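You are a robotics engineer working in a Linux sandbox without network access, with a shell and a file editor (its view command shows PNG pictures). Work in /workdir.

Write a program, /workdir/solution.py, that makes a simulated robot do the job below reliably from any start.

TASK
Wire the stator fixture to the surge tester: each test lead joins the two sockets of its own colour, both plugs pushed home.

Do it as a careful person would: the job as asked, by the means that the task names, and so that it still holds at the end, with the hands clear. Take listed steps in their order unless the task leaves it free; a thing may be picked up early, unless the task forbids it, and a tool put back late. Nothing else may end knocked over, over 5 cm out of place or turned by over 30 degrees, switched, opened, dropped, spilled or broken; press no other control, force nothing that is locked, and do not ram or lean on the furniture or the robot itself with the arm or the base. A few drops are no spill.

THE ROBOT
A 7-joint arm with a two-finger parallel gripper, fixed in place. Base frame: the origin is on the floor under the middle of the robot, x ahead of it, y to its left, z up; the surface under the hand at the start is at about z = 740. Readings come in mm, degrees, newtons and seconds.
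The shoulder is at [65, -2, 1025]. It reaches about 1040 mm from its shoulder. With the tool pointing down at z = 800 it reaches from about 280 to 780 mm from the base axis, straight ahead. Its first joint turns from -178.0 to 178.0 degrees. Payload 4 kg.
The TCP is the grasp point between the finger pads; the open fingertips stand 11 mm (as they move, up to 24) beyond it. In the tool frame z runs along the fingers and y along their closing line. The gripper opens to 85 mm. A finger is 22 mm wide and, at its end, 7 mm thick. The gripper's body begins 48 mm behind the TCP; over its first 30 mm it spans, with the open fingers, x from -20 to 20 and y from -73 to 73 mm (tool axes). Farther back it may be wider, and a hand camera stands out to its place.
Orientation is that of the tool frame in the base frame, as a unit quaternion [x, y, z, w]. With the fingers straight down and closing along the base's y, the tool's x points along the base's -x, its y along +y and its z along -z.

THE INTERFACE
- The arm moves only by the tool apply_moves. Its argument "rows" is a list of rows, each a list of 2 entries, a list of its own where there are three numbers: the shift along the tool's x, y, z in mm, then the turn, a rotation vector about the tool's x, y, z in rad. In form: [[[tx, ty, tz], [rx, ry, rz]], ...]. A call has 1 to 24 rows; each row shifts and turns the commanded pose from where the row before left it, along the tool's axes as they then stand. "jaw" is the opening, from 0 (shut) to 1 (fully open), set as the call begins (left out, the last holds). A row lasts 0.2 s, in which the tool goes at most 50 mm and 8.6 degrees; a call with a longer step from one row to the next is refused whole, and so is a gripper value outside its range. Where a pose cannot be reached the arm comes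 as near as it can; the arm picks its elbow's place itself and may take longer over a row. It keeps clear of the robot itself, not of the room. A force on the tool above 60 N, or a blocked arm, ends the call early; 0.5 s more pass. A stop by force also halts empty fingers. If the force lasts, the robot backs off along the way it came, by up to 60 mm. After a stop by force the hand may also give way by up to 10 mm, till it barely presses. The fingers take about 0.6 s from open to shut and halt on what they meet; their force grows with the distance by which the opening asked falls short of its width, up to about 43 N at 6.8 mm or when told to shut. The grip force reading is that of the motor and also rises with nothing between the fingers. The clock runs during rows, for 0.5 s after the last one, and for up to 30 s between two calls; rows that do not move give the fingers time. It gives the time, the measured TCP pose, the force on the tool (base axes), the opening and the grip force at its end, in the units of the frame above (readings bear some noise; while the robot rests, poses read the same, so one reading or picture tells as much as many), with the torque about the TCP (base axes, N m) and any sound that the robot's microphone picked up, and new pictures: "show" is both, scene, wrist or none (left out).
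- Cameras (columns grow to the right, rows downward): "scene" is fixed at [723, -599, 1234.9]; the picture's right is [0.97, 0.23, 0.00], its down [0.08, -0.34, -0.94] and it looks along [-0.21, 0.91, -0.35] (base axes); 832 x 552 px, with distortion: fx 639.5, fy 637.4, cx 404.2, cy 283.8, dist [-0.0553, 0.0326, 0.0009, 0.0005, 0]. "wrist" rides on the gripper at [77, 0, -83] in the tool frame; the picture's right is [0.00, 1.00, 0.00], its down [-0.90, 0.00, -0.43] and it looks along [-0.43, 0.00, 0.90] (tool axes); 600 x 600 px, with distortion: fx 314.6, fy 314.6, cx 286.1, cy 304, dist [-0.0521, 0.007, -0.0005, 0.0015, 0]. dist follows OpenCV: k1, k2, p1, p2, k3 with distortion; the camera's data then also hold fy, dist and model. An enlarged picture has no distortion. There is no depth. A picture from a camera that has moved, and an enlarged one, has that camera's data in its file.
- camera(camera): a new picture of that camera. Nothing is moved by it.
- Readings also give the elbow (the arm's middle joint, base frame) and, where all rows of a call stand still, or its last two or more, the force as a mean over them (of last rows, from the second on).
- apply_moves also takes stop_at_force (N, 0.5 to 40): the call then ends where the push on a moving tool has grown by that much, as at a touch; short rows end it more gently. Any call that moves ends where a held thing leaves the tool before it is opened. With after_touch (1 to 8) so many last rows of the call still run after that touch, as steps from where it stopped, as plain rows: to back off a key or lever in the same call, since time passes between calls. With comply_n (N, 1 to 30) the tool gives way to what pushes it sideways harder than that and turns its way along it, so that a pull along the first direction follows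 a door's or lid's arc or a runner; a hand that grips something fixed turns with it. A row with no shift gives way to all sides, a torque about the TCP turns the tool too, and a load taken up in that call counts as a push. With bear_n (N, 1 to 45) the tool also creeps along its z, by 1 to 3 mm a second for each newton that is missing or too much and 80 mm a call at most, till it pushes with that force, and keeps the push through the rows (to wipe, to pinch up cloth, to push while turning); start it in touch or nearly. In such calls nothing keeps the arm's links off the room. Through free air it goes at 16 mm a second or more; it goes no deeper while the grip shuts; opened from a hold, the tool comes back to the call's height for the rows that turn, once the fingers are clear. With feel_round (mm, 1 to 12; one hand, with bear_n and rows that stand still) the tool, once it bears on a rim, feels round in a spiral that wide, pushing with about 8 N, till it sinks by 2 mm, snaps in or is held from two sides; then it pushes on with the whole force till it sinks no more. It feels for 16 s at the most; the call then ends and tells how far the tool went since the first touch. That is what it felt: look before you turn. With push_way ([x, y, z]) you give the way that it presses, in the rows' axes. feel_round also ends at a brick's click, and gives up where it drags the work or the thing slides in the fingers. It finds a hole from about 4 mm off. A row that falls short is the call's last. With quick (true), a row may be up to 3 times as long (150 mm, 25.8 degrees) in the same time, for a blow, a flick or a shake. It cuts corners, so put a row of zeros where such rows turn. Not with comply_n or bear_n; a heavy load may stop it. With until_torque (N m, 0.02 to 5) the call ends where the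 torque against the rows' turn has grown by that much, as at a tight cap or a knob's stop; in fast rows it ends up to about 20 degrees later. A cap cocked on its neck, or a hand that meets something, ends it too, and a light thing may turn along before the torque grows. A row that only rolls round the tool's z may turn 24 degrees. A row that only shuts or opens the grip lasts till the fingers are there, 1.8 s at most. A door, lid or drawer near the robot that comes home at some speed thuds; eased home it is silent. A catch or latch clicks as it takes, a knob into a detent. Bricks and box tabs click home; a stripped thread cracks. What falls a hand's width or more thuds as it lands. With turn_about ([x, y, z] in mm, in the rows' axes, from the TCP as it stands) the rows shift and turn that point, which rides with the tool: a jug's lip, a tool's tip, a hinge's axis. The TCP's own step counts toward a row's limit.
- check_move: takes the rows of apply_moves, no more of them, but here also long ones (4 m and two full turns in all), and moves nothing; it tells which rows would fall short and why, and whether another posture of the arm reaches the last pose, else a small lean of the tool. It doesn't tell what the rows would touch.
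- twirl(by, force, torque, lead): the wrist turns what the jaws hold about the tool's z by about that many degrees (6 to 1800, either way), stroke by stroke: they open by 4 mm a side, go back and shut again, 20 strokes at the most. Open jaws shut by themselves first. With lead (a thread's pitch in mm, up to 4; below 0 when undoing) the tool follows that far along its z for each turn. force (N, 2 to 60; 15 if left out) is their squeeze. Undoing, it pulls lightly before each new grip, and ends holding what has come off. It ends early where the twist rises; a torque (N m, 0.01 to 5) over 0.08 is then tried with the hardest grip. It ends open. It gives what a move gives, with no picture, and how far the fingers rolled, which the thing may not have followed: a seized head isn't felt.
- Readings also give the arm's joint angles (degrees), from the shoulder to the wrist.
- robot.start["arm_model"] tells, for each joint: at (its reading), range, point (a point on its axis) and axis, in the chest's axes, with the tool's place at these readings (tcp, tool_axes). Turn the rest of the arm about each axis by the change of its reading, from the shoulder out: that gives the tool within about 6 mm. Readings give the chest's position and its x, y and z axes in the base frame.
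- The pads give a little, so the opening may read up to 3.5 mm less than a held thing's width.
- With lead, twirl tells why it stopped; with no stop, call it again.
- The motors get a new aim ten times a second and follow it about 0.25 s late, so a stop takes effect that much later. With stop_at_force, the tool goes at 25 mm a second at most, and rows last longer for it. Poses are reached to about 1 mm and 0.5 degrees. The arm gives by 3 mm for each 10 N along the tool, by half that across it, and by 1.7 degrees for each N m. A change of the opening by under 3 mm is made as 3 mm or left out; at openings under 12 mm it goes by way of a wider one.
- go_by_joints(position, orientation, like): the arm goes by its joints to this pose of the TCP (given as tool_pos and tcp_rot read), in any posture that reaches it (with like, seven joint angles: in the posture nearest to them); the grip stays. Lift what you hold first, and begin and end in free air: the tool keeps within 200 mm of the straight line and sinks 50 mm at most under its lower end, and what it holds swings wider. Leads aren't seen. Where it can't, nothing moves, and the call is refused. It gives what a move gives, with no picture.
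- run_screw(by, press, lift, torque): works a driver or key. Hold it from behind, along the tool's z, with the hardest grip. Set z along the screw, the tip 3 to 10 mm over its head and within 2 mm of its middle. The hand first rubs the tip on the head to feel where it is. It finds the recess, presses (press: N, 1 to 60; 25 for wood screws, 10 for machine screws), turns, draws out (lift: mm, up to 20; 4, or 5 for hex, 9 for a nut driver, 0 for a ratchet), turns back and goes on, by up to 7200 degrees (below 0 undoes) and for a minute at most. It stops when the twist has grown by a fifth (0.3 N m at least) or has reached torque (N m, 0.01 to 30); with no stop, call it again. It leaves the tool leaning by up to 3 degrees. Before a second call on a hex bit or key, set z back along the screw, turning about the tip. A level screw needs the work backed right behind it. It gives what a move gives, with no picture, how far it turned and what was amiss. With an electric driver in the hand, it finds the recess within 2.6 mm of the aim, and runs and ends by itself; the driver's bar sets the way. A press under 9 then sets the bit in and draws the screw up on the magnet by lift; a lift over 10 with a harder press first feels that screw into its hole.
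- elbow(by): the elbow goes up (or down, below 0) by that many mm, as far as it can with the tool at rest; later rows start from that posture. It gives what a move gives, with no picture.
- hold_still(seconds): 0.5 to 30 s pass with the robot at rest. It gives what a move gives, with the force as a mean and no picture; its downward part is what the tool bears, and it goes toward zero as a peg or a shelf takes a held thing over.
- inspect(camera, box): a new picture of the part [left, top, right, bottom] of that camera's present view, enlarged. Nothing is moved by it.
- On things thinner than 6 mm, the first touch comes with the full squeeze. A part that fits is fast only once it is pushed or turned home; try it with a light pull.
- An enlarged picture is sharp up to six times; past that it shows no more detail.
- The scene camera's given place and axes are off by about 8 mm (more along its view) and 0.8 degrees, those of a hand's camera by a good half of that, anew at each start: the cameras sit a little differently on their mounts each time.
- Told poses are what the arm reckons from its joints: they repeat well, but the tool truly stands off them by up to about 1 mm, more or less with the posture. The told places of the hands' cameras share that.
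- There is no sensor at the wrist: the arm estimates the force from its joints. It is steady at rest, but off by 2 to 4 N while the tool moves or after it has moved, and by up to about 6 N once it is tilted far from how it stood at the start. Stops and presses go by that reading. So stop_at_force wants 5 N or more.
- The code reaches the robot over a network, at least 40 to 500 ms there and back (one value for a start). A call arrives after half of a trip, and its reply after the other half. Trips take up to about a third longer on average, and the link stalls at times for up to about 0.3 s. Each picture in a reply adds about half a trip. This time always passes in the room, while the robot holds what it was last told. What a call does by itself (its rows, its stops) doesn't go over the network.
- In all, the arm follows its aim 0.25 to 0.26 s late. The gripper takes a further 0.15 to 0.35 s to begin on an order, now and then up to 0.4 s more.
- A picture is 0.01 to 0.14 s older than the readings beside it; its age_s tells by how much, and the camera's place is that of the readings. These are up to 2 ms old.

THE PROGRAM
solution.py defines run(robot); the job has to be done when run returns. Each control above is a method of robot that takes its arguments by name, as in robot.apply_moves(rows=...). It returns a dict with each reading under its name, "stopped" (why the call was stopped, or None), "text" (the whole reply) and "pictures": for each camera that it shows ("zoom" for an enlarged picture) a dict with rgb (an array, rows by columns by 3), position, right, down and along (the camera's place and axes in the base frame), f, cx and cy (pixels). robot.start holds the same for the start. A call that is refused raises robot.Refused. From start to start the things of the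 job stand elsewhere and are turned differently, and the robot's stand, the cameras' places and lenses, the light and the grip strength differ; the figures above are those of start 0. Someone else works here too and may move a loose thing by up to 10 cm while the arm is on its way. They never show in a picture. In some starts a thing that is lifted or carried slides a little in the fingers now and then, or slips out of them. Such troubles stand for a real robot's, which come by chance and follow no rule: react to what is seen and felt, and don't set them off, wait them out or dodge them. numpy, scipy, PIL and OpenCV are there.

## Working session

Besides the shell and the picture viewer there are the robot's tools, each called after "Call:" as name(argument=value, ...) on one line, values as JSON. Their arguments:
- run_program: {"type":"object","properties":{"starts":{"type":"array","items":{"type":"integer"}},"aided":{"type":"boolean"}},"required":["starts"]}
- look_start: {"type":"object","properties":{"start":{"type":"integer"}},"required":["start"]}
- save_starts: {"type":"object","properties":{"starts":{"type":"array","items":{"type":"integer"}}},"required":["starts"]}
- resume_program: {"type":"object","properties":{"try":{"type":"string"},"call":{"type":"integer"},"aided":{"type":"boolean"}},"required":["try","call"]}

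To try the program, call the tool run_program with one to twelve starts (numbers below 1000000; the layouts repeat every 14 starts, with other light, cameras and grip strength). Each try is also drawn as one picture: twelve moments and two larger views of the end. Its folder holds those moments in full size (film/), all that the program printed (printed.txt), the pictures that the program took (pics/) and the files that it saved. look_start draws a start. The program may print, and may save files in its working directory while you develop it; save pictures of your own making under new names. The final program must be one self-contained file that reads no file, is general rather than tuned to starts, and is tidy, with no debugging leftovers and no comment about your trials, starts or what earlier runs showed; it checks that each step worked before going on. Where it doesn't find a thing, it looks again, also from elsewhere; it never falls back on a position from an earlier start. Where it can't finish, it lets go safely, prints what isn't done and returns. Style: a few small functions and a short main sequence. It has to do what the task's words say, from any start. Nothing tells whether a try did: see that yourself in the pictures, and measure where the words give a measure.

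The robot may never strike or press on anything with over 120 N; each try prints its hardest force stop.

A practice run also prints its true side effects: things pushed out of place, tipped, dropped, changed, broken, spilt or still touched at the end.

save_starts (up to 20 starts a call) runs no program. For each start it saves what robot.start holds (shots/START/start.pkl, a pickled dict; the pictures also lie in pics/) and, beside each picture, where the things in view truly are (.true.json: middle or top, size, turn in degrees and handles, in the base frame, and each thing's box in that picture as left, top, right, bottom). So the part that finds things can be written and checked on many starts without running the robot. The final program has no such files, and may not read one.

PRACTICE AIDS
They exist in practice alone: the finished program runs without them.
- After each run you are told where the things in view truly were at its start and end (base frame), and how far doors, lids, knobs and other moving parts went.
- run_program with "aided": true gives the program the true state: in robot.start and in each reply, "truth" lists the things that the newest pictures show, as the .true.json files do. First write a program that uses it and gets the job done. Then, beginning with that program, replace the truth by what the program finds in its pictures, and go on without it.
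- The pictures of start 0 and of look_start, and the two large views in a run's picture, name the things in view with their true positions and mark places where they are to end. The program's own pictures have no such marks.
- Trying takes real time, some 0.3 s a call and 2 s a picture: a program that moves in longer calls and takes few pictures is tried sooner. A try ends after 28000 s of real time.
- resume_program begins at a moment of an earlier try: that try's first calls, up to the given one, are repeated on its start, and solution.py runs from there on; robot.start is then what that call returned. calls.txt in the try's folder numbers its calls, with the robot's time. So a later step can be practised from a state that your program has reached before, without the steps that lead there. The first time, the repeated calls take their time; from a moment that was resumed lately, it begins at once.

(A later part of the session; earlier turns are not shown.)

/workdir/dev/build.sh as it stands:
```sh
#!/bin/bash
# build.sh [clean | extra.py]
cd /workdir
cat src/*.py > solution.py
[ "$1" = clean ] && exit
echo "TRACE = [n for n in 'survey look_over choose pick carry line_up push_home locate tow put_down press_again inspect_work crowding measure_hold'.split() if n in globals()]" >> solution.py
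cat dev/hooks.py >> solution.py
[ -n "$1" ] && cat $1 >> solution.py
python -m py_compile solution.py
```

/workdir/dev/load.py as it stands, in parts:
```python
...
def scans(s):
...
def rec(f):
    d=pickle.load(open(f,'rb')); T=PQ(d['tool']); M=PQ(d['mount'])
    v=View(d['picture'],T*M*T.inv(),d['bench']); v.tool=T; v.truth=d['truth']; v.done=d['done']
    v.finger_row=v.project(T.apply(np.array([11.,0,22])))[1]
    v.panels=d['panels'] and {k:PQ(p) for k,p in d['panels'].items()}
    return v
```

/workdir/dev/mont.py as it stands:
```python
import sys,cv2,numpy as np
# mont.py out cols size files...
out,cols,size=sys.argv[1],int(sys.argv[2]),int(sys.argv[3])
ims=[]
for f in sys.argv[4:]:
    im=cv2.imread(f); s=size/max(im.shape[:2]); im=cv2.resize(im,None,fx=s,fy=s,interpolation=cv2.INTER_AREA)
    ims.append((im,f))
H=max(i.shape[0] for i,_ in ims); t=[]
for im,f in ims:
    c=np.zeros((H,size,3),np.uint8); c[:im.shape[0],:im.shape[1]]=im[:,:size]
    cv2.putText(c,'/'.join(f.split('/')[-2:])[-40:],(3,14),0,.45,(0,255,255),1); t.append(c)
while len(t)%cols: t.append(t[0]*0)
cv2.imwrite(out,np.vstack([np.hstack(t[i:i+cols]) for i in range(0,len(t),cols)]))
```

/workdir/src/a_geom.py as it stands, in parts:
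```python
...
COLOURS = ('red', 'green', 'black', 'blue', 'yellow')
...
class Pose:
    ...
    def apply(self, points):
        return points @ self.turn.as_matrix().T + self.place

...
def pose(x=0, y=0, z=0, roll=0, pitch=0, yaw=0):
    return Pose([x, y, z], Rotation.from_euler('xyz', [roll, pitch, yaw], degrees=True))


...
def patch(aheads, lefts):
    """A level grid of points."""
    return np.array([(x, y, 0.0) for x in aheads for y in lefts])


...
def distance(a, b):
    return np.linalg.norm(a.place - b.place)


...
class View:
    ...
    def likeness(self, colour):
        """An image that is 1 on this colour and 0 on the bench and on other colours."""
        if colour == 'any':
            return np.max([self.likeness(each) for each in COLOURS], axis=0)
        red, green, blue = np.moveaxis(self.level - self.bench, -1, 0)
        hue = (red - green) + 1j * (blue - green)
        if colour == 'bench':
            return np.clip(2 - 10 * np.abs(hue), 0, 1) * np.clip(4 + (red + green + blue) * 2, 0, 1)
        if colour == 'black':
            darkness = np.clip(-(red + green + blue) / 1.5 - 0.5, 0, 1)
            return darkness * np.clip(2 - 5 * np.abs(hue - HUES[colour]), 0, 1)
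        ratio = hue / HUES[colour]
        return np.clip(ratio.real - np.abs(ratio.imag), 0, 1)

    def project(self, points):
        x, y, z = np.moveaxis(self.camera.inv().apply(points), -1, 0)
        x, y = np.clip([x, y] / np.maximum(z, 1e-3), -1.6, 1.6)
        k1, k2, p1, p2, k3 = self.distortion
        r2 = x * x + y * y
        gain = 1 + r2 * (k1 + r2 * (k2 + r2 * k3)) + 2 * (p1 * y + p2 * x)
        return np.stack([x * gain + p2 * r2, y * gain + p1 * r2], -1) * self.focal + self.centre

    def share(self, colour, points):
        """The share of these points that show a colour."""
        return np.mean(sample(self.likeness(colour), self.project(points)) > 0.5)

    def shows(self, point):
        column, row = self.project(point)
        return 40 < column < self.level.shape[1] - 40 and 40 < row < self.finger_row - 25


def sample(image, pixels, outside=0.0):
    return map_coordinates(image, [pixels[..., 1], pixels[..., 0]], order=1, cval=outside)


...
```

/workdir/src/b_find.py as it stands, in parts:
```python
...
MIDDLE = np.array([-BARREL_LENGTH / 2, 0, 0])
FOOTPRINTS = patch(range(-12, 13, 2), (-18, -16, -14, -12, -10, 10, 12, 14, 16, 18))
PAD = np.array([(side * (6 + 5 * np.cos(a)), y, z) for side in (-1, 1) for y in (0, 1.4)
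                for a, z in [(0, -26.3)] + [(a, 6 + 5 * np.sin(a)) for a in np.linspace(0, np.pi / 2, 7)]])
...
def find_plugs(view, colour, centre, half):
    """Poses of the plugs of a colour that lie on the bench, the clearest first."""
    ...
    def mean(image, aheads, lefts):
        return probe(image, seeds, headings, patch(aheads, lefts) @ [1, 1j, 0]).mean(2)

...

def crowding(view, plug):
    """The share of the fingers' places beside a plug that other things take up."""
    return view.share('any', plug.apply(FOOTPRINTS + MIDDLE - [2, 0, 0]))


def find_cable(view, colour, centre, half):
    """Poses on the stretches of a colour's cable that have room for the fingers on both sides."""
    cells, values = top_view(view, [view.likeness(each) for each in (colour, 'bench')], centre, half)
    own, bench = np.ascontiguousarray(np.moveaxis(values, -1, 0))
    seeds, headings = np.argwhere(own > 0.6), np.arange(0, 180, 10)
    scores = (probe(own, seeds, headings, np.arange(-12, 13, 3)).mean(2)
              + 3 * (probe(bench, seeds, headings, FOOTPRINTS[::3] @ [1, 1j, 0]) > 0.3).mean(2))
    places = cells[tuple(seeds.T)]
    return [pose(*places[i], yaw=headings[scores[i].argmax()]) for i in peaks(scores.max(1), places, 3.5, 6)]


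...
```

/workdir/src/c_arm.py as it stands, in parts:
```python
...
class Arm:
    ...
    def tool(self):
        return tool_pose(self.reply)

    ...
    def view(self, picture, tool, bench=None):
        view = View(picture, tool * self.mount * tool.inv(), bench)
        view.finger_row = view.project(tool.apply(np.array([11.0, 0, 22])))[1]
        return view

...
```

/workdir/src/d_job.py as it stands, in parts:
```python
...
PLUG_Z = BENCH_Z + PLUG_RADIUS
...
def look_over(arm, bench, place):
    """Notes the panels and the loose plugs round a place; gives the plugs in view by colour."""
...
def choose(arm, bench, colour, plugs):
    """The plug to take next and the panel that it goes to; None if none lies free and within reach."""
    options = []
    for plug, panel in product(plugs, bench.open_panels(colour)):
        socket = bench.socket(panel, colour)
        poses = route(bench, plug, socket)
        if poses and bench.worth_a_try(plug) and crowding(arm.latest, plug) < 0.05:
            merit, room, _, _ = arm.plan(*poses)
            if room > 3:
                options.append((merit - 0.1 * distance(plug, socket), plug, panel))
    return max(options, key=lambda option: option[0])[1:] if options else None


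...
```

View /workdir/v/m.png

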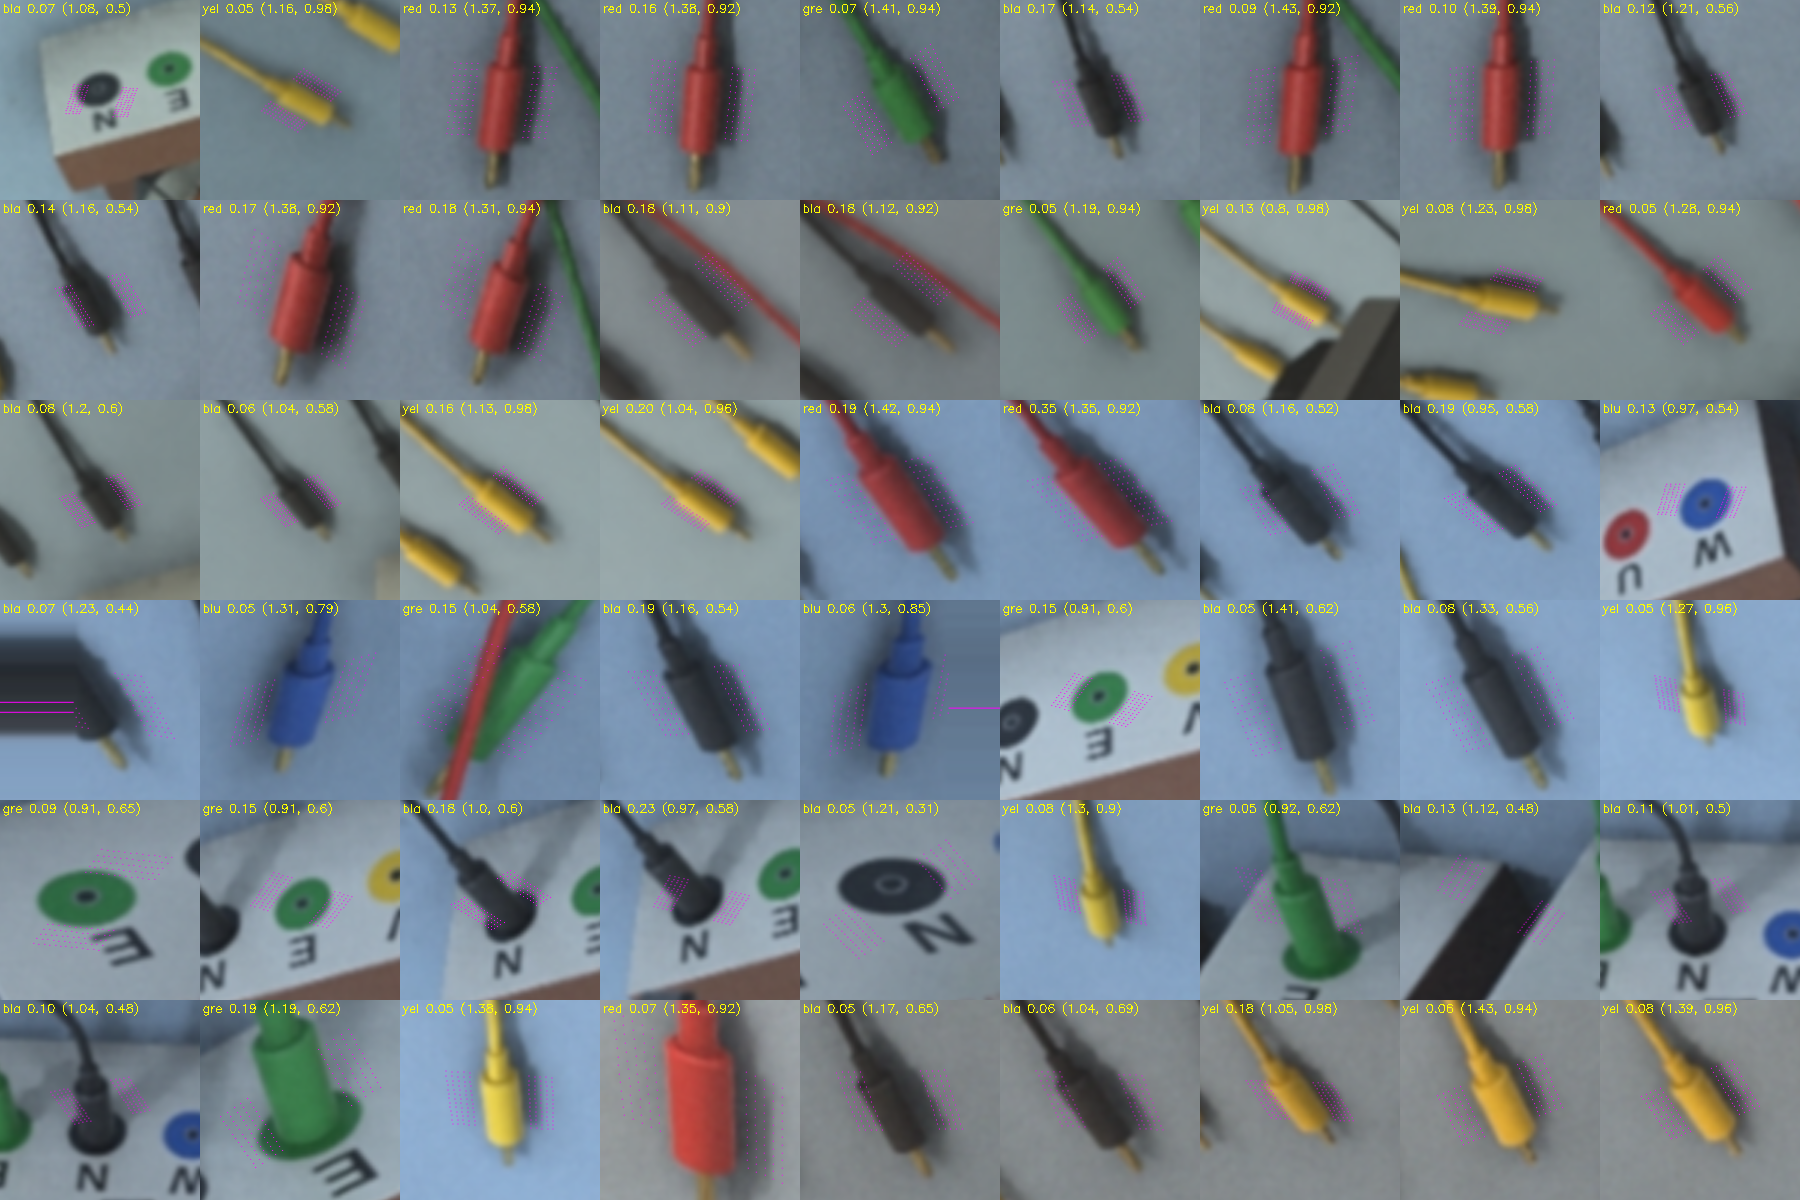

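```bash
cd /workdir && cat > /tmp/t7.py <<'E'
exec(open('/workdir/dev/load.py').read())
def stats(v,pts):
    U=v.project(pts); L=np.stack([sample(v.level[...,k],U,np.nan) for k in range(3)],-1)-v.bench
    return np.c_[L.mean(1),L[:,0]-L[:,1],L[:,2]-L[:,1]]
G={s:scans(s)[:4] for s in S}
for s in (0,7): G['r%d'%s]=[rec(f) for f in sorted(glob.glob(f'runs/013_start{s}/p0*look_over.pkl'))]
for s,vs in G.items():
    B=[];Sh=[];C=[]
    for v in vs:
        for t in v.truth:
            if 'plug' not in t['name'] or t['centre'][2]>750: continue
            P=pose(*t['centre'],yaw=t['yaw']+90)*pose(x=13)
            if not v.shows(P.place) or distance(P,v.camera)>520: continue
            if 'black' in t['name']:
                B.append(np.median(stats(v,P.apply(patch(range(-24,-6,2),(-2,0,2)))),0))
                a=[stats(v,P.apply(patch([x],np.arange(-8,8,.5)))) for x in range(-70,-50,4)]; C.append(np.median([q[q[:,0].argmin()] for q in a],0))
            else:
                a=stats(v,P.apply(FOOTPRINTS+MIDDLE)); Sh.append(np.median(a[a[:,0].argsort()[:8]],0))
    if B and Sh:
        Sh=np.array(Sh); print(s,'plug',np.mean(B,0).round(2),'cable',np.mean(C,0).round(2),'shadow',Sh[Sh[:,0].argsort()[:2]].mean(0).round(2))
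E
python /tmp/t7.py
```

```text
0 plug [-0.9   0.1  -0.07] cable [-0.86  0.02  0.  ] shadow [-0.56  0.15 -0.01]
1 plug [-0.82  0.11 -0.06] cable [-0.82  0.06 -0.03] shadow [-0.45  0.08 -0.01]
2 plug [-0.79  0.1  -0.05] cable [-0.83  0.04 -0.01] shadow [-0.58  0.05 -0.09]
3 plug [-0.78  0.1  -0.06] cable [-0.83  0.07 -0.03] shadow [-0.44  0.04 -0.08]
4 plug [-0.8   0.11 -0.07] cable [-0.82  0.04 -0.02] shadow [-0.39  0.1  -0.  ]
5 plug [-0.88  0.11 -0.08] cable [-0.92  0.08 -0.04] shadow [-0.57  0.14 -0.01]
6 plug [-0.82  0.1  -0.06] cable [-0.85  0.05 -0.02] shadow [-0.4   0.09 -0.15]
8 plug [-0.79  0.1  -0.06] cable [-0.92  0.07 -0.03] shadow [-0.39  0.02 -0.02]
9 plug [-0.89  0.1  -0.07] cable [-1.01  0.04 -0.02] shadow [-1.06  0.11 -0.07]
11 plug [-0.8   0.1  -0.06] cable [-0.78  0.05 -0.03] shadow [-0.61  0.17 -0.03]
12 plug [-0.91  0.1  -0.05] cable [-0.88  0.04 -0.01] shadow [-0.73  0.03 -0.11]
r0 plug [-0.96  0.1  -0.08] cable [-1.08  0.07 -0.03] shadow [-0.92  0.18 -0.04]
r7 plug [-0.87  0.09 -0.05] cable [nan nan nan] shadow [-0.82  0.05 -0.07]
```

```bash
cd /workdir && python - <<'E'
p='/workdir/src/b_find.py'; s=open(p).read()
i=s.index('def crowding'); j=s.index('def find_cable')
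s=s[:i]+'''def crowded(view, colour, plug):
    """Whether another lead lies on a plug or where the fingers go; black counts only on it, as shadows look alike."""
    return any(view.share(other, plug.apply(patch(range(-30, -4, 2), np.arange(-4, 5) * (1 if other == 'black' else 3.5)))) > 0.04
               for other in COLOURS if other != colour)


'''+s[j:]
s=s.replace("FOOTPRINTS = patch(range(-12, 13, 2), (-18, -16, -14, -12, -10, 10, 12, 14, 16, 18))\n","")
s=s.replace("FOOTPRINTS[::3] @ [1, 1j, 0]","patch(range(-12, 13, 4), (-17, -14, -11, 11, 14, 17)) @ [1, 1j, 0]")
open(p,'w').write(s)
p='/workdir/src/a_geom.py'; s=open(p).read()
s=s.replace("""        if colour == 'any':
            return np.max([self.likeness(each) for each in COLOURS], axis=0)
""","")
open(p,'w').write(s)
p='/workdir/src/d_job.py'; s=open(p).read()
s=s.replace("crowding(arm.latest, plug) < 0.05","not crowded(arm.latest, colour, plug)")
open(p,'w').write(s)
E
sed -i 's/crowding/crowded/' dev/build.sh
python - <<'E'
exec(open('/workdir/dev/load.py').read())
vs=[v for s in S for v in scans(s)[:3]]+[rec(f) for f in sorted(glob.glob('runs/013_start*/p0*look_over.pkl'))]
n=0
for v in vs:
    for c in COLOURS:
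        for p in find_plugs(v,c,np.r_[v.tool.place[:2],PLUG_Z],280):
            if crowded(v,c,p): print(c,p.place.round(),p.info)
E
dev/build.sh
```

```text
green [366. 447. 746.] (1.04, 0.58)
green [555. 423. 747.] (0.91, 0.65)
blue [714. 277. 747.] (0.94, 0.58)
```

Call:
run_program(starts=[0,7,9,2], aided=true)

```text
start 0: the program ran to its end; ended at 877 s after 637 calls; force stops 0; side effects: none; picture: runs/014_start0/film.png
truly, at the start (base frame, mm): blue test lead middle [242.0, 443.0, 744.0]; blue test plug middle [260.0, 560.0, 746.0], turned -23.0 degrees; blue test plug middle [315.0, 536.0, 746.0], turned -23.0 degrees; green test lead middle [259.0, 372.0, 744.0]; green test plug middle [354.0, 443.0, 747.0], turned -68.0 degrees; green test plug middle [376.0, 388.0, 746.0], turned -68.0 degrees; red test lead middle [381.0, 233.0, 743.0]; red test plug middle [421.0, 344.0, 746.0], turned -34.0 degrees; red test plug middle [470.0, 310.0, 746.0], turned -34.0 degrees; black test lead middle [530.0, 119.0, 743.0]; black test plug middle [598.0, 215.0, 746.0], turned -50.0 degrees; black test plug middle [637.0, 169.0, 746.0], turned -50.0 degrees; yellow test lead middle [736.0, 99.0, 743.0]; yellow test plug middle [845.0, 145.0, 746.0], turned -82.0 degrees; yellow test plug middle [853.0, 85.0, 746.0], turned -82.0 degrees; surge tester middle [529.0, 482.0, 815.0], turned -45.0 degrees
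truly, at the end (base frame, mm): blue test lead middle [447.0, 302.0, 759.0]; blue test plug middle [477.0, 430.0, 788.0], turned -45.0 degrees; blue test plug middle [561.0, 323.0, 747.0], turned -59.0 degrees; green test lead middle [556.0, 283.0, 774.0]; green test plug middle [705.0, 260.0, 788.0], turned -43.0 degrees; green test plug middle [530.0, 381.0, 788.0], turned -45.0 degrees; red test lead middle [489.0, 336.0, 763.0]; red test plug middle [428.0, 482.0, 788.0], turned -44.0 degrees; red test plug middle [651.0, 307.0, 788.0], turned -42.0 degrees; black test lead middle [570.0, 262.0, 763.0]; black test plug middle [504.0, 406.0, 788.0], turned -45.0 degrees; black test plug middle [732.0, 236.0, 788.0], turned -42.0 degrees; yellow test lead middle [524.0, 317.0, 780.0]; yellow test plug middle [454.0, 457.0, 788.0], turned -43.0 degrees; yellow test plug middle [678.0, 283.0, 788.0], turned -42.0 degrees; stator fixture middle [758.0, 374.0, 781.0], turned -41.0 degrees
Trying again: the plug is not where it was seen.
Trying again: no plug lies so that it can be taken.
Trying again: the arm was held up.
Trying again: the arm was held up.
Trying again: the arm was held up.
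Trying again: the arm was held up.
Trying again: no plug lies so that it can be taken.
Trying again: no plug lies so that it can be taken.
Trying again: no plug lies so that it can be taken.
Trying again: no plug lies so that it can be taken.
Trying again: no loose plug in sight.
Trying again: no plug lies so that it can be taken.
Trying again: no loose plug in sight.
Trying again: the arm was held up.
Trying again: the arm was held up.
Not done: the blue lead is not plugged in at both ends.
END done 9 sim 875.9 real 1777

start 7: the program ran to its end; ended at 633 s after 399 calls; force stops 0; side effects: none; picture: runs/014_start7/film.png
truly, at the start (base frame, mm): blue test lead middle [286.0, 517.0, 743.0]; blue test plug middle [329.0, 627.0, 746.0], turned -36.0 degrees; blue test plug middle [377.0, 592.0, 746.0], turned -36.0 degrees; green test lead middle [282.0, 386.0, 743.0]; green test plug middle [339.0, 490.0, 746.0], turned -44.0 degrees; green test plug middle [383.0, 448.0, 746.0], turned -44.0 degrees; red test lead middle [422.0, 218.0, 743.0]; red test plug middle [470.0, 325.0, 746.0], turned -39.0 degrees; red test plug middle [517.0, 288.0, 746.0], turned -39.0 degrees; black test lead middle [521.0, 41.0, 743.0]; black test plug middle [595.0, 133.0, 746.0], turned -53.0 degrees; black test plug middle [631.0, 85.0, 746.0], turned -53.0 degrees; yellow test lead middle [646.0, -12.0, 743.0]; yellow test plug middle [730.0, 71.0, 746.0], turned -60.0 degrees; yellow test plug middle [760.0, 19.0, 746.0], turned -60.0 degrees
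truly, at the end (base frame, mm): blue test lead middle [503.0, 274.0, 775.0]; blue test plug middle [631.0, 267.0, 788.0], turned -54.0 degrees; blue test plug middle [514.0, 398.0, 788.0], turned -45.0 degrees; green test lead middle [565.0, 212.0, 773.0]; green test plug middle [695.0, 180.0, 788.0], turned -55.0 degrees; green test plug middle [565.0, 346.0, 788.0], turned -45.0 degrees; red test lead middle [496.0, 291.0, 764.0]; red test plug middle [464.0, 449.0, 788.0], turned -45.0 degrees; red test plug middle [652.0, 238.0, 788.0], turned -54.0 degrees; black test lead middle [564.0, 209.0, 765.0]; black test plug middle [539.0, 372.0, 788.0], turned -45.0 degrees; black test plug middle [716.0, 151.0, 788.0], turned -54.0 degrees; yellow test lead middle [525.0, 267.0, 776.0]; yellow test plug middle [674.0, 209.0, 788.0], turned -54.0 degrees; yellow test plug middle [489.0, 424.0, 788.0], turned -45.0 degrees; stator fixture middle [772.0, 280.0, 781.0], turned -54.0 degrees
Trying again: the arm was held up.
END done 10 sim 632.0 real 1189

start 9: the program ran to its end; ended at 1028 s after 722 calls; force stops 0; side effects: none; picture: runs/014_start9/film.png
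truly, at the start (base frame, mm): blue test lead middle [387.0, 186.0, 743.0]; blue test plug middle [501.0, 216.0, 746.0], turned -90.0 degrees; blue test plug middle [501.0, 156.0, 746.0], turned -90.0 degrees; green test lead middle [373.0, -34.0, 743.0]; green test plug middle [470.0, 32.0, 746.0], turned -70.0 degrees; green test plug middle [490.0, -24.0, 746.0], turned -70.0 degrees; red test lead middle [328.0, -58.0, 744.0]; red test plug middle [444.0, -73.0, 747.0], turned -112.0 degrees; red test plug middle [420.0, -135.0, 746.0], turned -115.0 degrees; black test lead middle [368.0, -353.0, 743.0]; black test plug middle [487.0, -357.0, 746.0], turned -106.0 degrees; black test plug middle [470.0, -414.0, 746.0], turned -107.0 degrees; yellow test lead middle [356.0, -463.0, 743.0]; yellow test plug middle [471.0, -489.0, 746.0], turned -118.0 degrees; yellow test plug middle [444.0, -542.0, 746.0], turned -118.0 degrees; surge tester middle [615.0, -83.0, 815.0], turned -90.0 degrees
truly, at the end (base frame, mm): blue test lead middle [466.0, -186.0, 774.0]; blue test plug middle [577.0, -257.0, 788.0], turned -100.0 degrees; blue test plug middle [540.0, -104.0, 788.0], turned -80.0 degrees; green test lead middle [439.0, -237.0, 754.0]; green test plug middle [551.0, -175.0, 788.0], turned -79.0 degrees; green test plug middle [452.0, -155.0, 764.0], turned -32.0 degrees; red test lead middle [463.0, -178.0, 767.0]; red test plug middle [526.0, -33.0, 788.0], turned -80.0 degrees; red test plug middle [572.0, -293.0, 788.0], turned -99.0 degrees; black test lead middle [478.0, -270.0, 770.0]; black test plug middle [554.0, -399.0, 788.0], turned -100.0 degrees; black test plug middle [546.0, -139.0, 788.0], turned -80.0 degrees; yellow test lead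 middle [470.0, -206.0, 777.0]; yellow test plug middle [566.0, -328.0, 788.0], turned -100.0 degrees; yellow test plug middle [533.0, -68.0, 788.0], turned -80.0 degrees; stator fixture middle [685.0, -348.0, 781.0], turned -99.0 degrees
Trying again: the arm was held up.
Trying again: the plug is not where it was seen.
Trying again: the plug is not where it was seen.
Trying again: no loose plug in sight.
Trying again: the arm was held up.
Trying again: the plug is not where it was seen.
Trying again: the plug is not where it was seen.
Trying again: the arm was held up.
Trying again: the arm was held up.
Trying again: the arm was held up.
Trying again: the arm was held up.
Trying again: the arm was held up.
Trying again: the arm was held up.
Trying again: the arm was held up.
Trying again: the arm was held up.
Trying again: the arm was held up.
Not done: the green lead is not plugged in at both ends.
END done 9 sim 1026.6 real 1946

start 2: the program ran to its end; ended at 681 s after 429 calls; force stops 0; side effects: none; picture: runs/014_start2/film.png
truly, at the start (base frame, mm): blue test lead middle [175.0, 506.0, 743.0]; blue test plug middle [238.0, 605.0, 746.0], turned -47.0 degrees; blue test plug middle [279.0, 561.0, 746.0], turned -47.0 degrees; green test lead middle [251.0, 372.0, 743.0]; green test plug middle [273.0, 488.0, 746.0], turned -26.0 degrees; green test plug middle [327.0, 462.0, 746.0], turned -26.0 degrees; red test lead middle [276.0, 268.0, 743.0]; red test plug middle [357.0, 354.0, 746.0], turned -58.0 degrees; red test plug middle [389.0, 303.0, 746.0], turned -58.0 degrees; black test lead middle [499.0, -20.0, 744.0]; black test plug middle [472.0, 95.0, 746.0], turned 2.0 degrees; black test plug middle [532.0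, 93.0, 747.0], turned -9.0 degrees; yellow test lead middle [534.0, -18.0, 744.0]; yellow test plug middle [631.0, 50.0, 746.0], turned -69.0 degrees; yellow test plug middle [650.0, -6.0, 746.0], turned -67.0 degrees
truly, at the end (base frame, mm): blue test lead middle [442.0, 285.0, 784.0]; blue test plug middle [571.0, 308.0, 788.0], turned -58.0 degrees; blue test plug middle [451.0, 398.0, 788.0], turned -40.0 degrees; green test lead middle [502.0, 226.0, 768.0]; green test plug middle [630.0, 217.0, 788.0], turned -58.0 degrees; green test plug middle [506.0, 352.0, 788.0], turned -40.0 degrees; red test lead middle [428.0, 298.0, 765.0]; red test plug middle [396.0, 445.0, 788.0], turned -40.0 degrees; red test plug middle [590.0, 278.0, 788.0], turned -58.0 degrees; black test lead middle [494.0, 221.0, 764.0]; black test plug middle [478.0, 375.0, 788.0], turned -40.0 degrees; black test plug middle [649.0, 187.0, 788.0], turned -58.0 degrees; yellow test lead middle [460.0, 278.0, 779.0]; yellow test plug middle [610.0, 248.0, 788.0], turned -58.0 degrees; yellow test plug middle [424.0, 422.0, 788.0], turned -40.0 degrees; surge tester middle [497.0, 452.0, 815.0], turned -40.0 degrees
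Trying again: the arm was held up.
Trying again: the arm was held up.
END done 10 sim 680.0 real 1283
```

```bash
cd /workdir; cat > dev/brief.sh <<'E'
#!/bin/bash
grep -vE ' push <|  fit | look_over  |travel ->| crowded |  elbow| PIC .*(carry|line_up|pick)| seat |HEARD snap|line_up  |measure_hold|carry  .*None|locate' $1/log.txt | sed -E 's/\|-?[0-9.]+ -?[0-9.]+ /|/g; s/ J *$//; s/ +/ /g' | cut -c1-${2:-170}
E
chmod +x dev/brief.sh; dev/brief.sh runs/014_start0 | awk '$1>150' | head -90
```

```text
 168.5 c121 push_home <739.8 244.7 788.0|48.8> <-14.8 0.3 29.7|179.9> -> True
 175.6 c127 PIC p022_hover
 175.6 c127 choose black [<594.3 250.6 746.5|85.8>(1.4, 0.62)] -> [<594.3 250.6 746.5|85.8>(1.4, 0.62) T]
 178.8 c129 go_by_joints [-44.0, 58.0, -109.0, 101.0, -134.0, -76.0, 20.0] None [-42.30 57.20 -105.20 99.90 -134.30 -74.00 22.20]
 194.8 c132 pick SETBACK the plug is not where it was seen <592.4 226.1 822.4|-93.9> [-24.20 77.00 -83.70 86.00 -114.90 -62.40 28.80] 22.50
 203.7 c138 PIC p024_hover
 203.7 c139 PIC p025_inspect_work
 208.4 c142 PIC p026_hover
 208.4 c143 PIC p027_inspect_work
 208.4 c143 inspect_work -> None
 212.1 c146 PIC p028_hover
 212.1 c146 choose black [<594.0 250.8 746.5|86.1>(1.4, 0.62)] -> [<594.0 250.8 746.5|86.1>(1.4, 0.62) T]
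 222.7 c154 pick black <594.0 250.8 746.5|86.1>(1.4, 0.62) T -> <-13.4 0.2 28.9|179.9> J [-23, 96, -101, 87, -93, -77, 24]
 255.1 c176 push_home <511.6 414.7 788.0|45.0> <-12.9 0.4 27.8|179.5> -> True
 260.2 c181 PIC p032_hover
 260.2 c181 choose green [<387.6 392.2 746.4|21.5>(1.47, 0.94) <365.1 447.3 746.4|22.1>(1.46, 0.94)] -> [<387.6 392.2 746.4|21.5>(1.47, 0.94) T]
 268.7 c188 pick green <387.6 392.2 746.4|21.5>(1.47, 0.94) T -> <-14.5 0.0 29.7|-180.0> J [31, 52, -45, 118, -84, -47, -122]
 297.5 c207 push_home <537.2 389.2 788.1|45.1> <-13.3 0.2 28.4|179.9> -> True
 302.9 c212 PIC p036_hover
 302.9 c212 choose green [<381.5 503.6 746.4|68.2>(1.38, 0.96)] -> None
 310.2 c217 towing <362.2 453.3 743.5|70.0> <362.2 333.3 743.5|46.7> 160 0 <359.7 445.5 766.3|-110.1> 2.80 [-2.4, 0.7, 2.9]
 319.5 c218 tow green <381.5 503.6 746.4|68.2>(1.38, 0.96) -> None
 324.5 c223 PIC p037_hover
 324.5 c223 choose green [<360.1 399.4 746.4|85.3>(1.26, 0.85)] -> None
 324.5 c223 tow SETBACK no plug lies so that it can be taken <357.2 466.4 956.6|-122.7> [13.20 50.10 -82.00 99.50 -108.40 -62.60 -55.50] 21.50
 328.9 c228 PIC p038_hover
 328.9 c229 PIC p039_inspect_work
 333.3 c232 PIC p040_hover
 333.3 c233 PIC p041_inspect_work
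 333.3 c233 inspect_work -> None
 337.8 c236 PIC p042_hover
 337.8 c236 choose green [<360.1 401.2 746.5|85.1>(1.48, 0.94)] -> None
 347.1 c242 towing <357.7 351.4 743.5|90.0> <397.7 271.4 743.5|46.7> 180 0 <357.3 351.2 766.0|-89.8> 2.80 [-0.9, 0.9, -0.4]
 356.1 c243 tow green <360.1 401.2 746.5|85.1>(1.48, 0.94) -> None
 361.3 c248 PIC p043_hover
 361.3 c248 choose green [<426.8 317.5 746.4|51.2>(1.38, 0.94)] -> [<426.8 317.5 746.4|51.2>(1.38, 0.94) F]
 371.1 c256 pick green <426.8 317.5 746.4|51.2>(1.38, 0.94) F -> <-14.7 0.7 29.8|-179.8> J [8, 47, -40, 127, -59, -23, -100]
 403.3 c274 push_home <712.1 267.8 787.8|48.5> <-12.9 0.2 26.0|-179.8> -> True
 409.8 c279 PIC p047_hover
 409.8 c279 choose blue [<354.1 333.2 746.4|133.9>(1.47, 0.9) <444.1 389.3 746.4|117.6>(1.48, 0.88)] -> [<354.1 333.2 746.4|133.9>(1.47, 0.9) T]
 419.9 c287 pick blue <354.1 333.2 746.4|133.9>(1.47, 0.9) T -> <-14.1 0.0 29.7|180.0> J [32, 46, 4, 105, -40, 45, -41]
 448.1 c309 push_home <486.0 440.0 788.0|44.9> <-14.1 0.4 29.4|-179.8> -> True
 453.9 c314 PIC p051_hover
 453.9 c314 choose blue [<444.5 400.9 746.5|128.0>(1.39, 0.75)] -> None
 461.6 c319 towing <460.6 350.0 743.4|90.0> <360.6 330.0 743.4|46.8> 160 0 <460.1 341.9 766.3|-89.9> 2.80 [-1.1, -0.3, 5.2]
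 461.6 c320 STOP apply_moves stopped in row 2: the force on the tool changed by as much as was asked; the commanded pose now lies on the row's line, as far along as the t
 463.5 c320 tow SETBACK the arm was held up <458.4 334.0 775.8|-89.3> [44.90 44.90 23.20 104.50 -60.60 39.40 -68.10] 2.80
 463.5 c321 STOP apply_moves stopped in row 1: the force on the tool changed by as much as was asked; the commanded pose now lies on the row's line, as far along as the t
 466.0 c322 put_down -> None
 472.9 c327 PIC p052_hover
 472.9 c328 PIC p053_inspect_work
 476.1 c331 PIC p054_hover
 476.1 c332 PIC p055_inspect_work
 476.1 c332 inspect_work -> None
 479.8 c335 PIC p056_hover
 479.8 c335 choose blue [<442.8 404.8 746.5|130.1>(1.37, 0.71)] -> None
 489.4 c340 towing <460.3 363.1 743.4|90.0> <360.3 323.1 743.4|46.9> 160 0 <460.6 354.4 766.2|-89.9> 2.50 [-1.9, -1.3, 5.4]
 489.4 c341 STOP apply_moves stopped in row 2: the force on the tool changed by as much as was asked; the commanded pose now lies on the row's line, as far along as the t
 491.0 c341 tow SETBACK the arm was held up <458.6 348.9 772.9|-89.4> [45.10 45.60 21.50 102.60 -58.80 38.80 -71.60] 2.50
 491.0 c342 STOP apply_moves stopped in row 1: the force on the tool changed by as much as was asked; the commanded pose now lies on the row's line, as far along as the t
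 493.5 c343 put_down -> None
 499.5 c348 PIC p057_hover
 499.5 c349 PIC p058_inspect_work
 503.6 c352 PIC p059_hover
 503.6 c353 PIC p060_inspect_work
 503.6 c353 inspect_work -> None
 507.8 c356 PIC p061_hover
 507.8 c356 choose blue [<432.2 400.7 746.4|134.5>(1.31, 0.85)] -> None
 516.9 c361 towing <462.6 353.6 743.4|90.0> <362.6 333.6 743.4|46.9> 160 0 <462.6 344.7 766.1|-89.9> 2.80 [-1.6, 0.8, 4.3]
 516.9 c362 STOP apply_moves stopped in row 2: the force on the tool changed by as much as was asked; the commanded pose now lies on the row's line, as far along as the t
 518.7 c362 tow SETBACK the arm was held up <457.2 338.1 774.6|-89.6> [43.90 44.80 20.90 103.80 -58.10 38.30 -71.00] 2.50
 518.7 c363 STOP apply_moves stopped in row 1: the force on the tool changed by as much as was asked; the commanded pose now lies on the row's line, as far along as the t
 521.2 c364 put_down -> None
 527.2 c369 PIC p062_hover
 527.2 c370 PIC p063_inspect_work
 530.6 c373 PIC p064_hover
 530.6 c374 PIC p065_inspect_work
 530.6 c374 inspect_work -> None
 534.7 c377 PIC p066_hover
 534.7 c377 choose blue [<423.6 401.5 746.5|136.9>(1.35, 0.77)] -> None
 546.3 c382 towing <461.6 362.0 743.4|100.0> <361.6 322.0 743.4|47.0> 160 0 <465.6 354.2 766.8|-79.8> 3.20 [-0.8, -0.7, 4.3]
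 546.3 c383 STOP apply_moves stopped in row 8: the force on the tool changed by as much as was asked; the commanded pose now lies on the row's line, as far along as the t
 552.2 c383 tow SETBACK the arm was held up <418.5 338.3 821.6|-109.0> [55.00 35.00 26.40 114.40 -60.50 30.40 -91.20] 3.20
 556.6 c385 put_down -> None
 561.3 c390 PIC p067_hover
 561.3 c391 PIC p068_inspect_work
 564.6 c394 PIC p069_hover
 564.6 c395 PIC p070_inspect_work
 564.6 c395 inspect_work -> None
 567.5 c398 PIC p071_hover
```

```bash
cd /workdir && grep STOP runs/014_start*/log.txt | sed -E 's/: the force on the tool changed.*\. *\[/ [/; s/runs.014_//; s/log.txt//; s/STOP apply_moves stopped//' | cut -c1-120 | head -50; grep -m1 STOP runs/014_start0/log.txt; cd runs/014_start0; python ../../dev/mont.py ../../v/m.png 3 600 p023*.jpg p036*.jpg p037*.jpg p047*.jpg p051*.jpg p056*.jpg
```

```text
start0/: 461.6 c320    in row 2: the force on the tool changed by as much as was asked; the commanded pose now lies on t
start0/: 463.5 c321    in row 1: the force on the tool changed by as much as was asked; the commanded pose now lies on t
start0/: 489.4 c341    in row 2: the force on the tool changed by as much as was asked; the commanded pose now lies on t
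start0/: 491.0 c342    in row 1: the force on the tool changed by as much as was asked; the commanded pose now lies on t
start0/: 516.9 c362    in row 2: the force on the tool changed by as much as was asked; the commanded pose now lies on t
start0/: 518.7 c363    in row 1: the force on the tool changed by as much as was asked; the commanded pose now lies on t
start0/: 546.3 c383    in row 8: the force on the tool changed by as much as was asked; the commanded pose now lies on t
start0/: 822.0 c602    in row 6: the force on the tool changed by as much as was asked; the commanded pose now lies on t
start0/: 825.3 c604    in row 9: the force on the tool changed by as much as was asked; the commanded pose now lies on t
start0/: 831.4 c605    in row 1: the force on the tool changed by as much as was asked; the commanded pose now lies on t
start0/: 833.1 c606    in row 2: the force on the tool changed by as much as was asked; the commanded pose now lies on t
start0/: 856.8 c625    in row 7: the force on the tool changed by as much as was asked; the commanded pose now lies on t
start2/: 125.1 c84    in row 2: the force on the tool changed by as much as was asked; the commanded pose now lies on th
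start2/: 126.7 c85    in row 1: the force on the tool changed by as much as was asked; the commanded pose now lies on th
start2/: 128.0 c86    in row 1: the force on the tool changed by as much as was asked; the commanded pose now lies on th
start2/: 425.4 c272    in row 1: the held thing left the tool; the commanded pose is now the measured one [0.30 -1.60 -0
start2/: 428.8 c274    in row 1: the force on the tool changed by as much as was asked; the commanded pose now lies on t
start7/:  95.0 c63    in row 2: the held thing left the tool; the commanded pose is now the measured one [-0.20 -0.50 -0
start7/:  99.2 c65    in row 2: the force on the tool changed by as much as was asked; the commanded pose now lies on th
start9/: 230.1 c137    in row 4: the held thing left the tool; the commanded pose is now the measured one [-1.80 0.00 -0
start9/: 235.8 c139    in row 2: the force on the tool changed by as much as was asked; the commanded pose now lies on t
start9/: 495.6 c340    in row 4: the force on the tool changed by as much as was asked; the commanded pose now lies on t
start9/: 501.1 c342    in row 2: the force on the tool changed by as much as was asked; the commanded pose now lies on t
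start9/: 792.9 c540    in row 7: the force on the tool changed by as much as was asked; the commanded pose now lies on t
start9/: 825.5 c561    in row 8: the force on the tool changed by as much as was asked; the commanded pose now lies on t
start9/: 859.1 c583    in row 1: the held thing left the tool; the commanded pose is now the measured one [-0.70 1.70 0.
start9/: 884.9 c605    in row 2: the force on the tool changed by as much as was asked; the commanded pose now lies on t
start9/: 910.8 c626    in row 2: the force on the tool changed by as much as was asked; the commanded pose now lies on t
start9/: 937.0 c647    in row 2: the force on the tool changed by as much as was asked; the commanded pose now lies on t
start9/: 961.9 c668    in row 2: the force on the tool changed by as much as was asked; the commanded pose now lies on t
start9/: 987.3 c689    in row 2: the force on the tool changed by as much as was asked; the commanded pose now lies on t
start9/:1011.5 c710    in row 2: the force on the tool changed by as much as was asked; the commanded pose now lies on t
 461.6 c320   STOP apply_moves stopped in row 2: the force on the tool changed by as much as was asked; the commanded pose now lies on the row's line, as far along as the tool got [-3.00 4.90 0.30] [458.40 334.00 775.80]
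```

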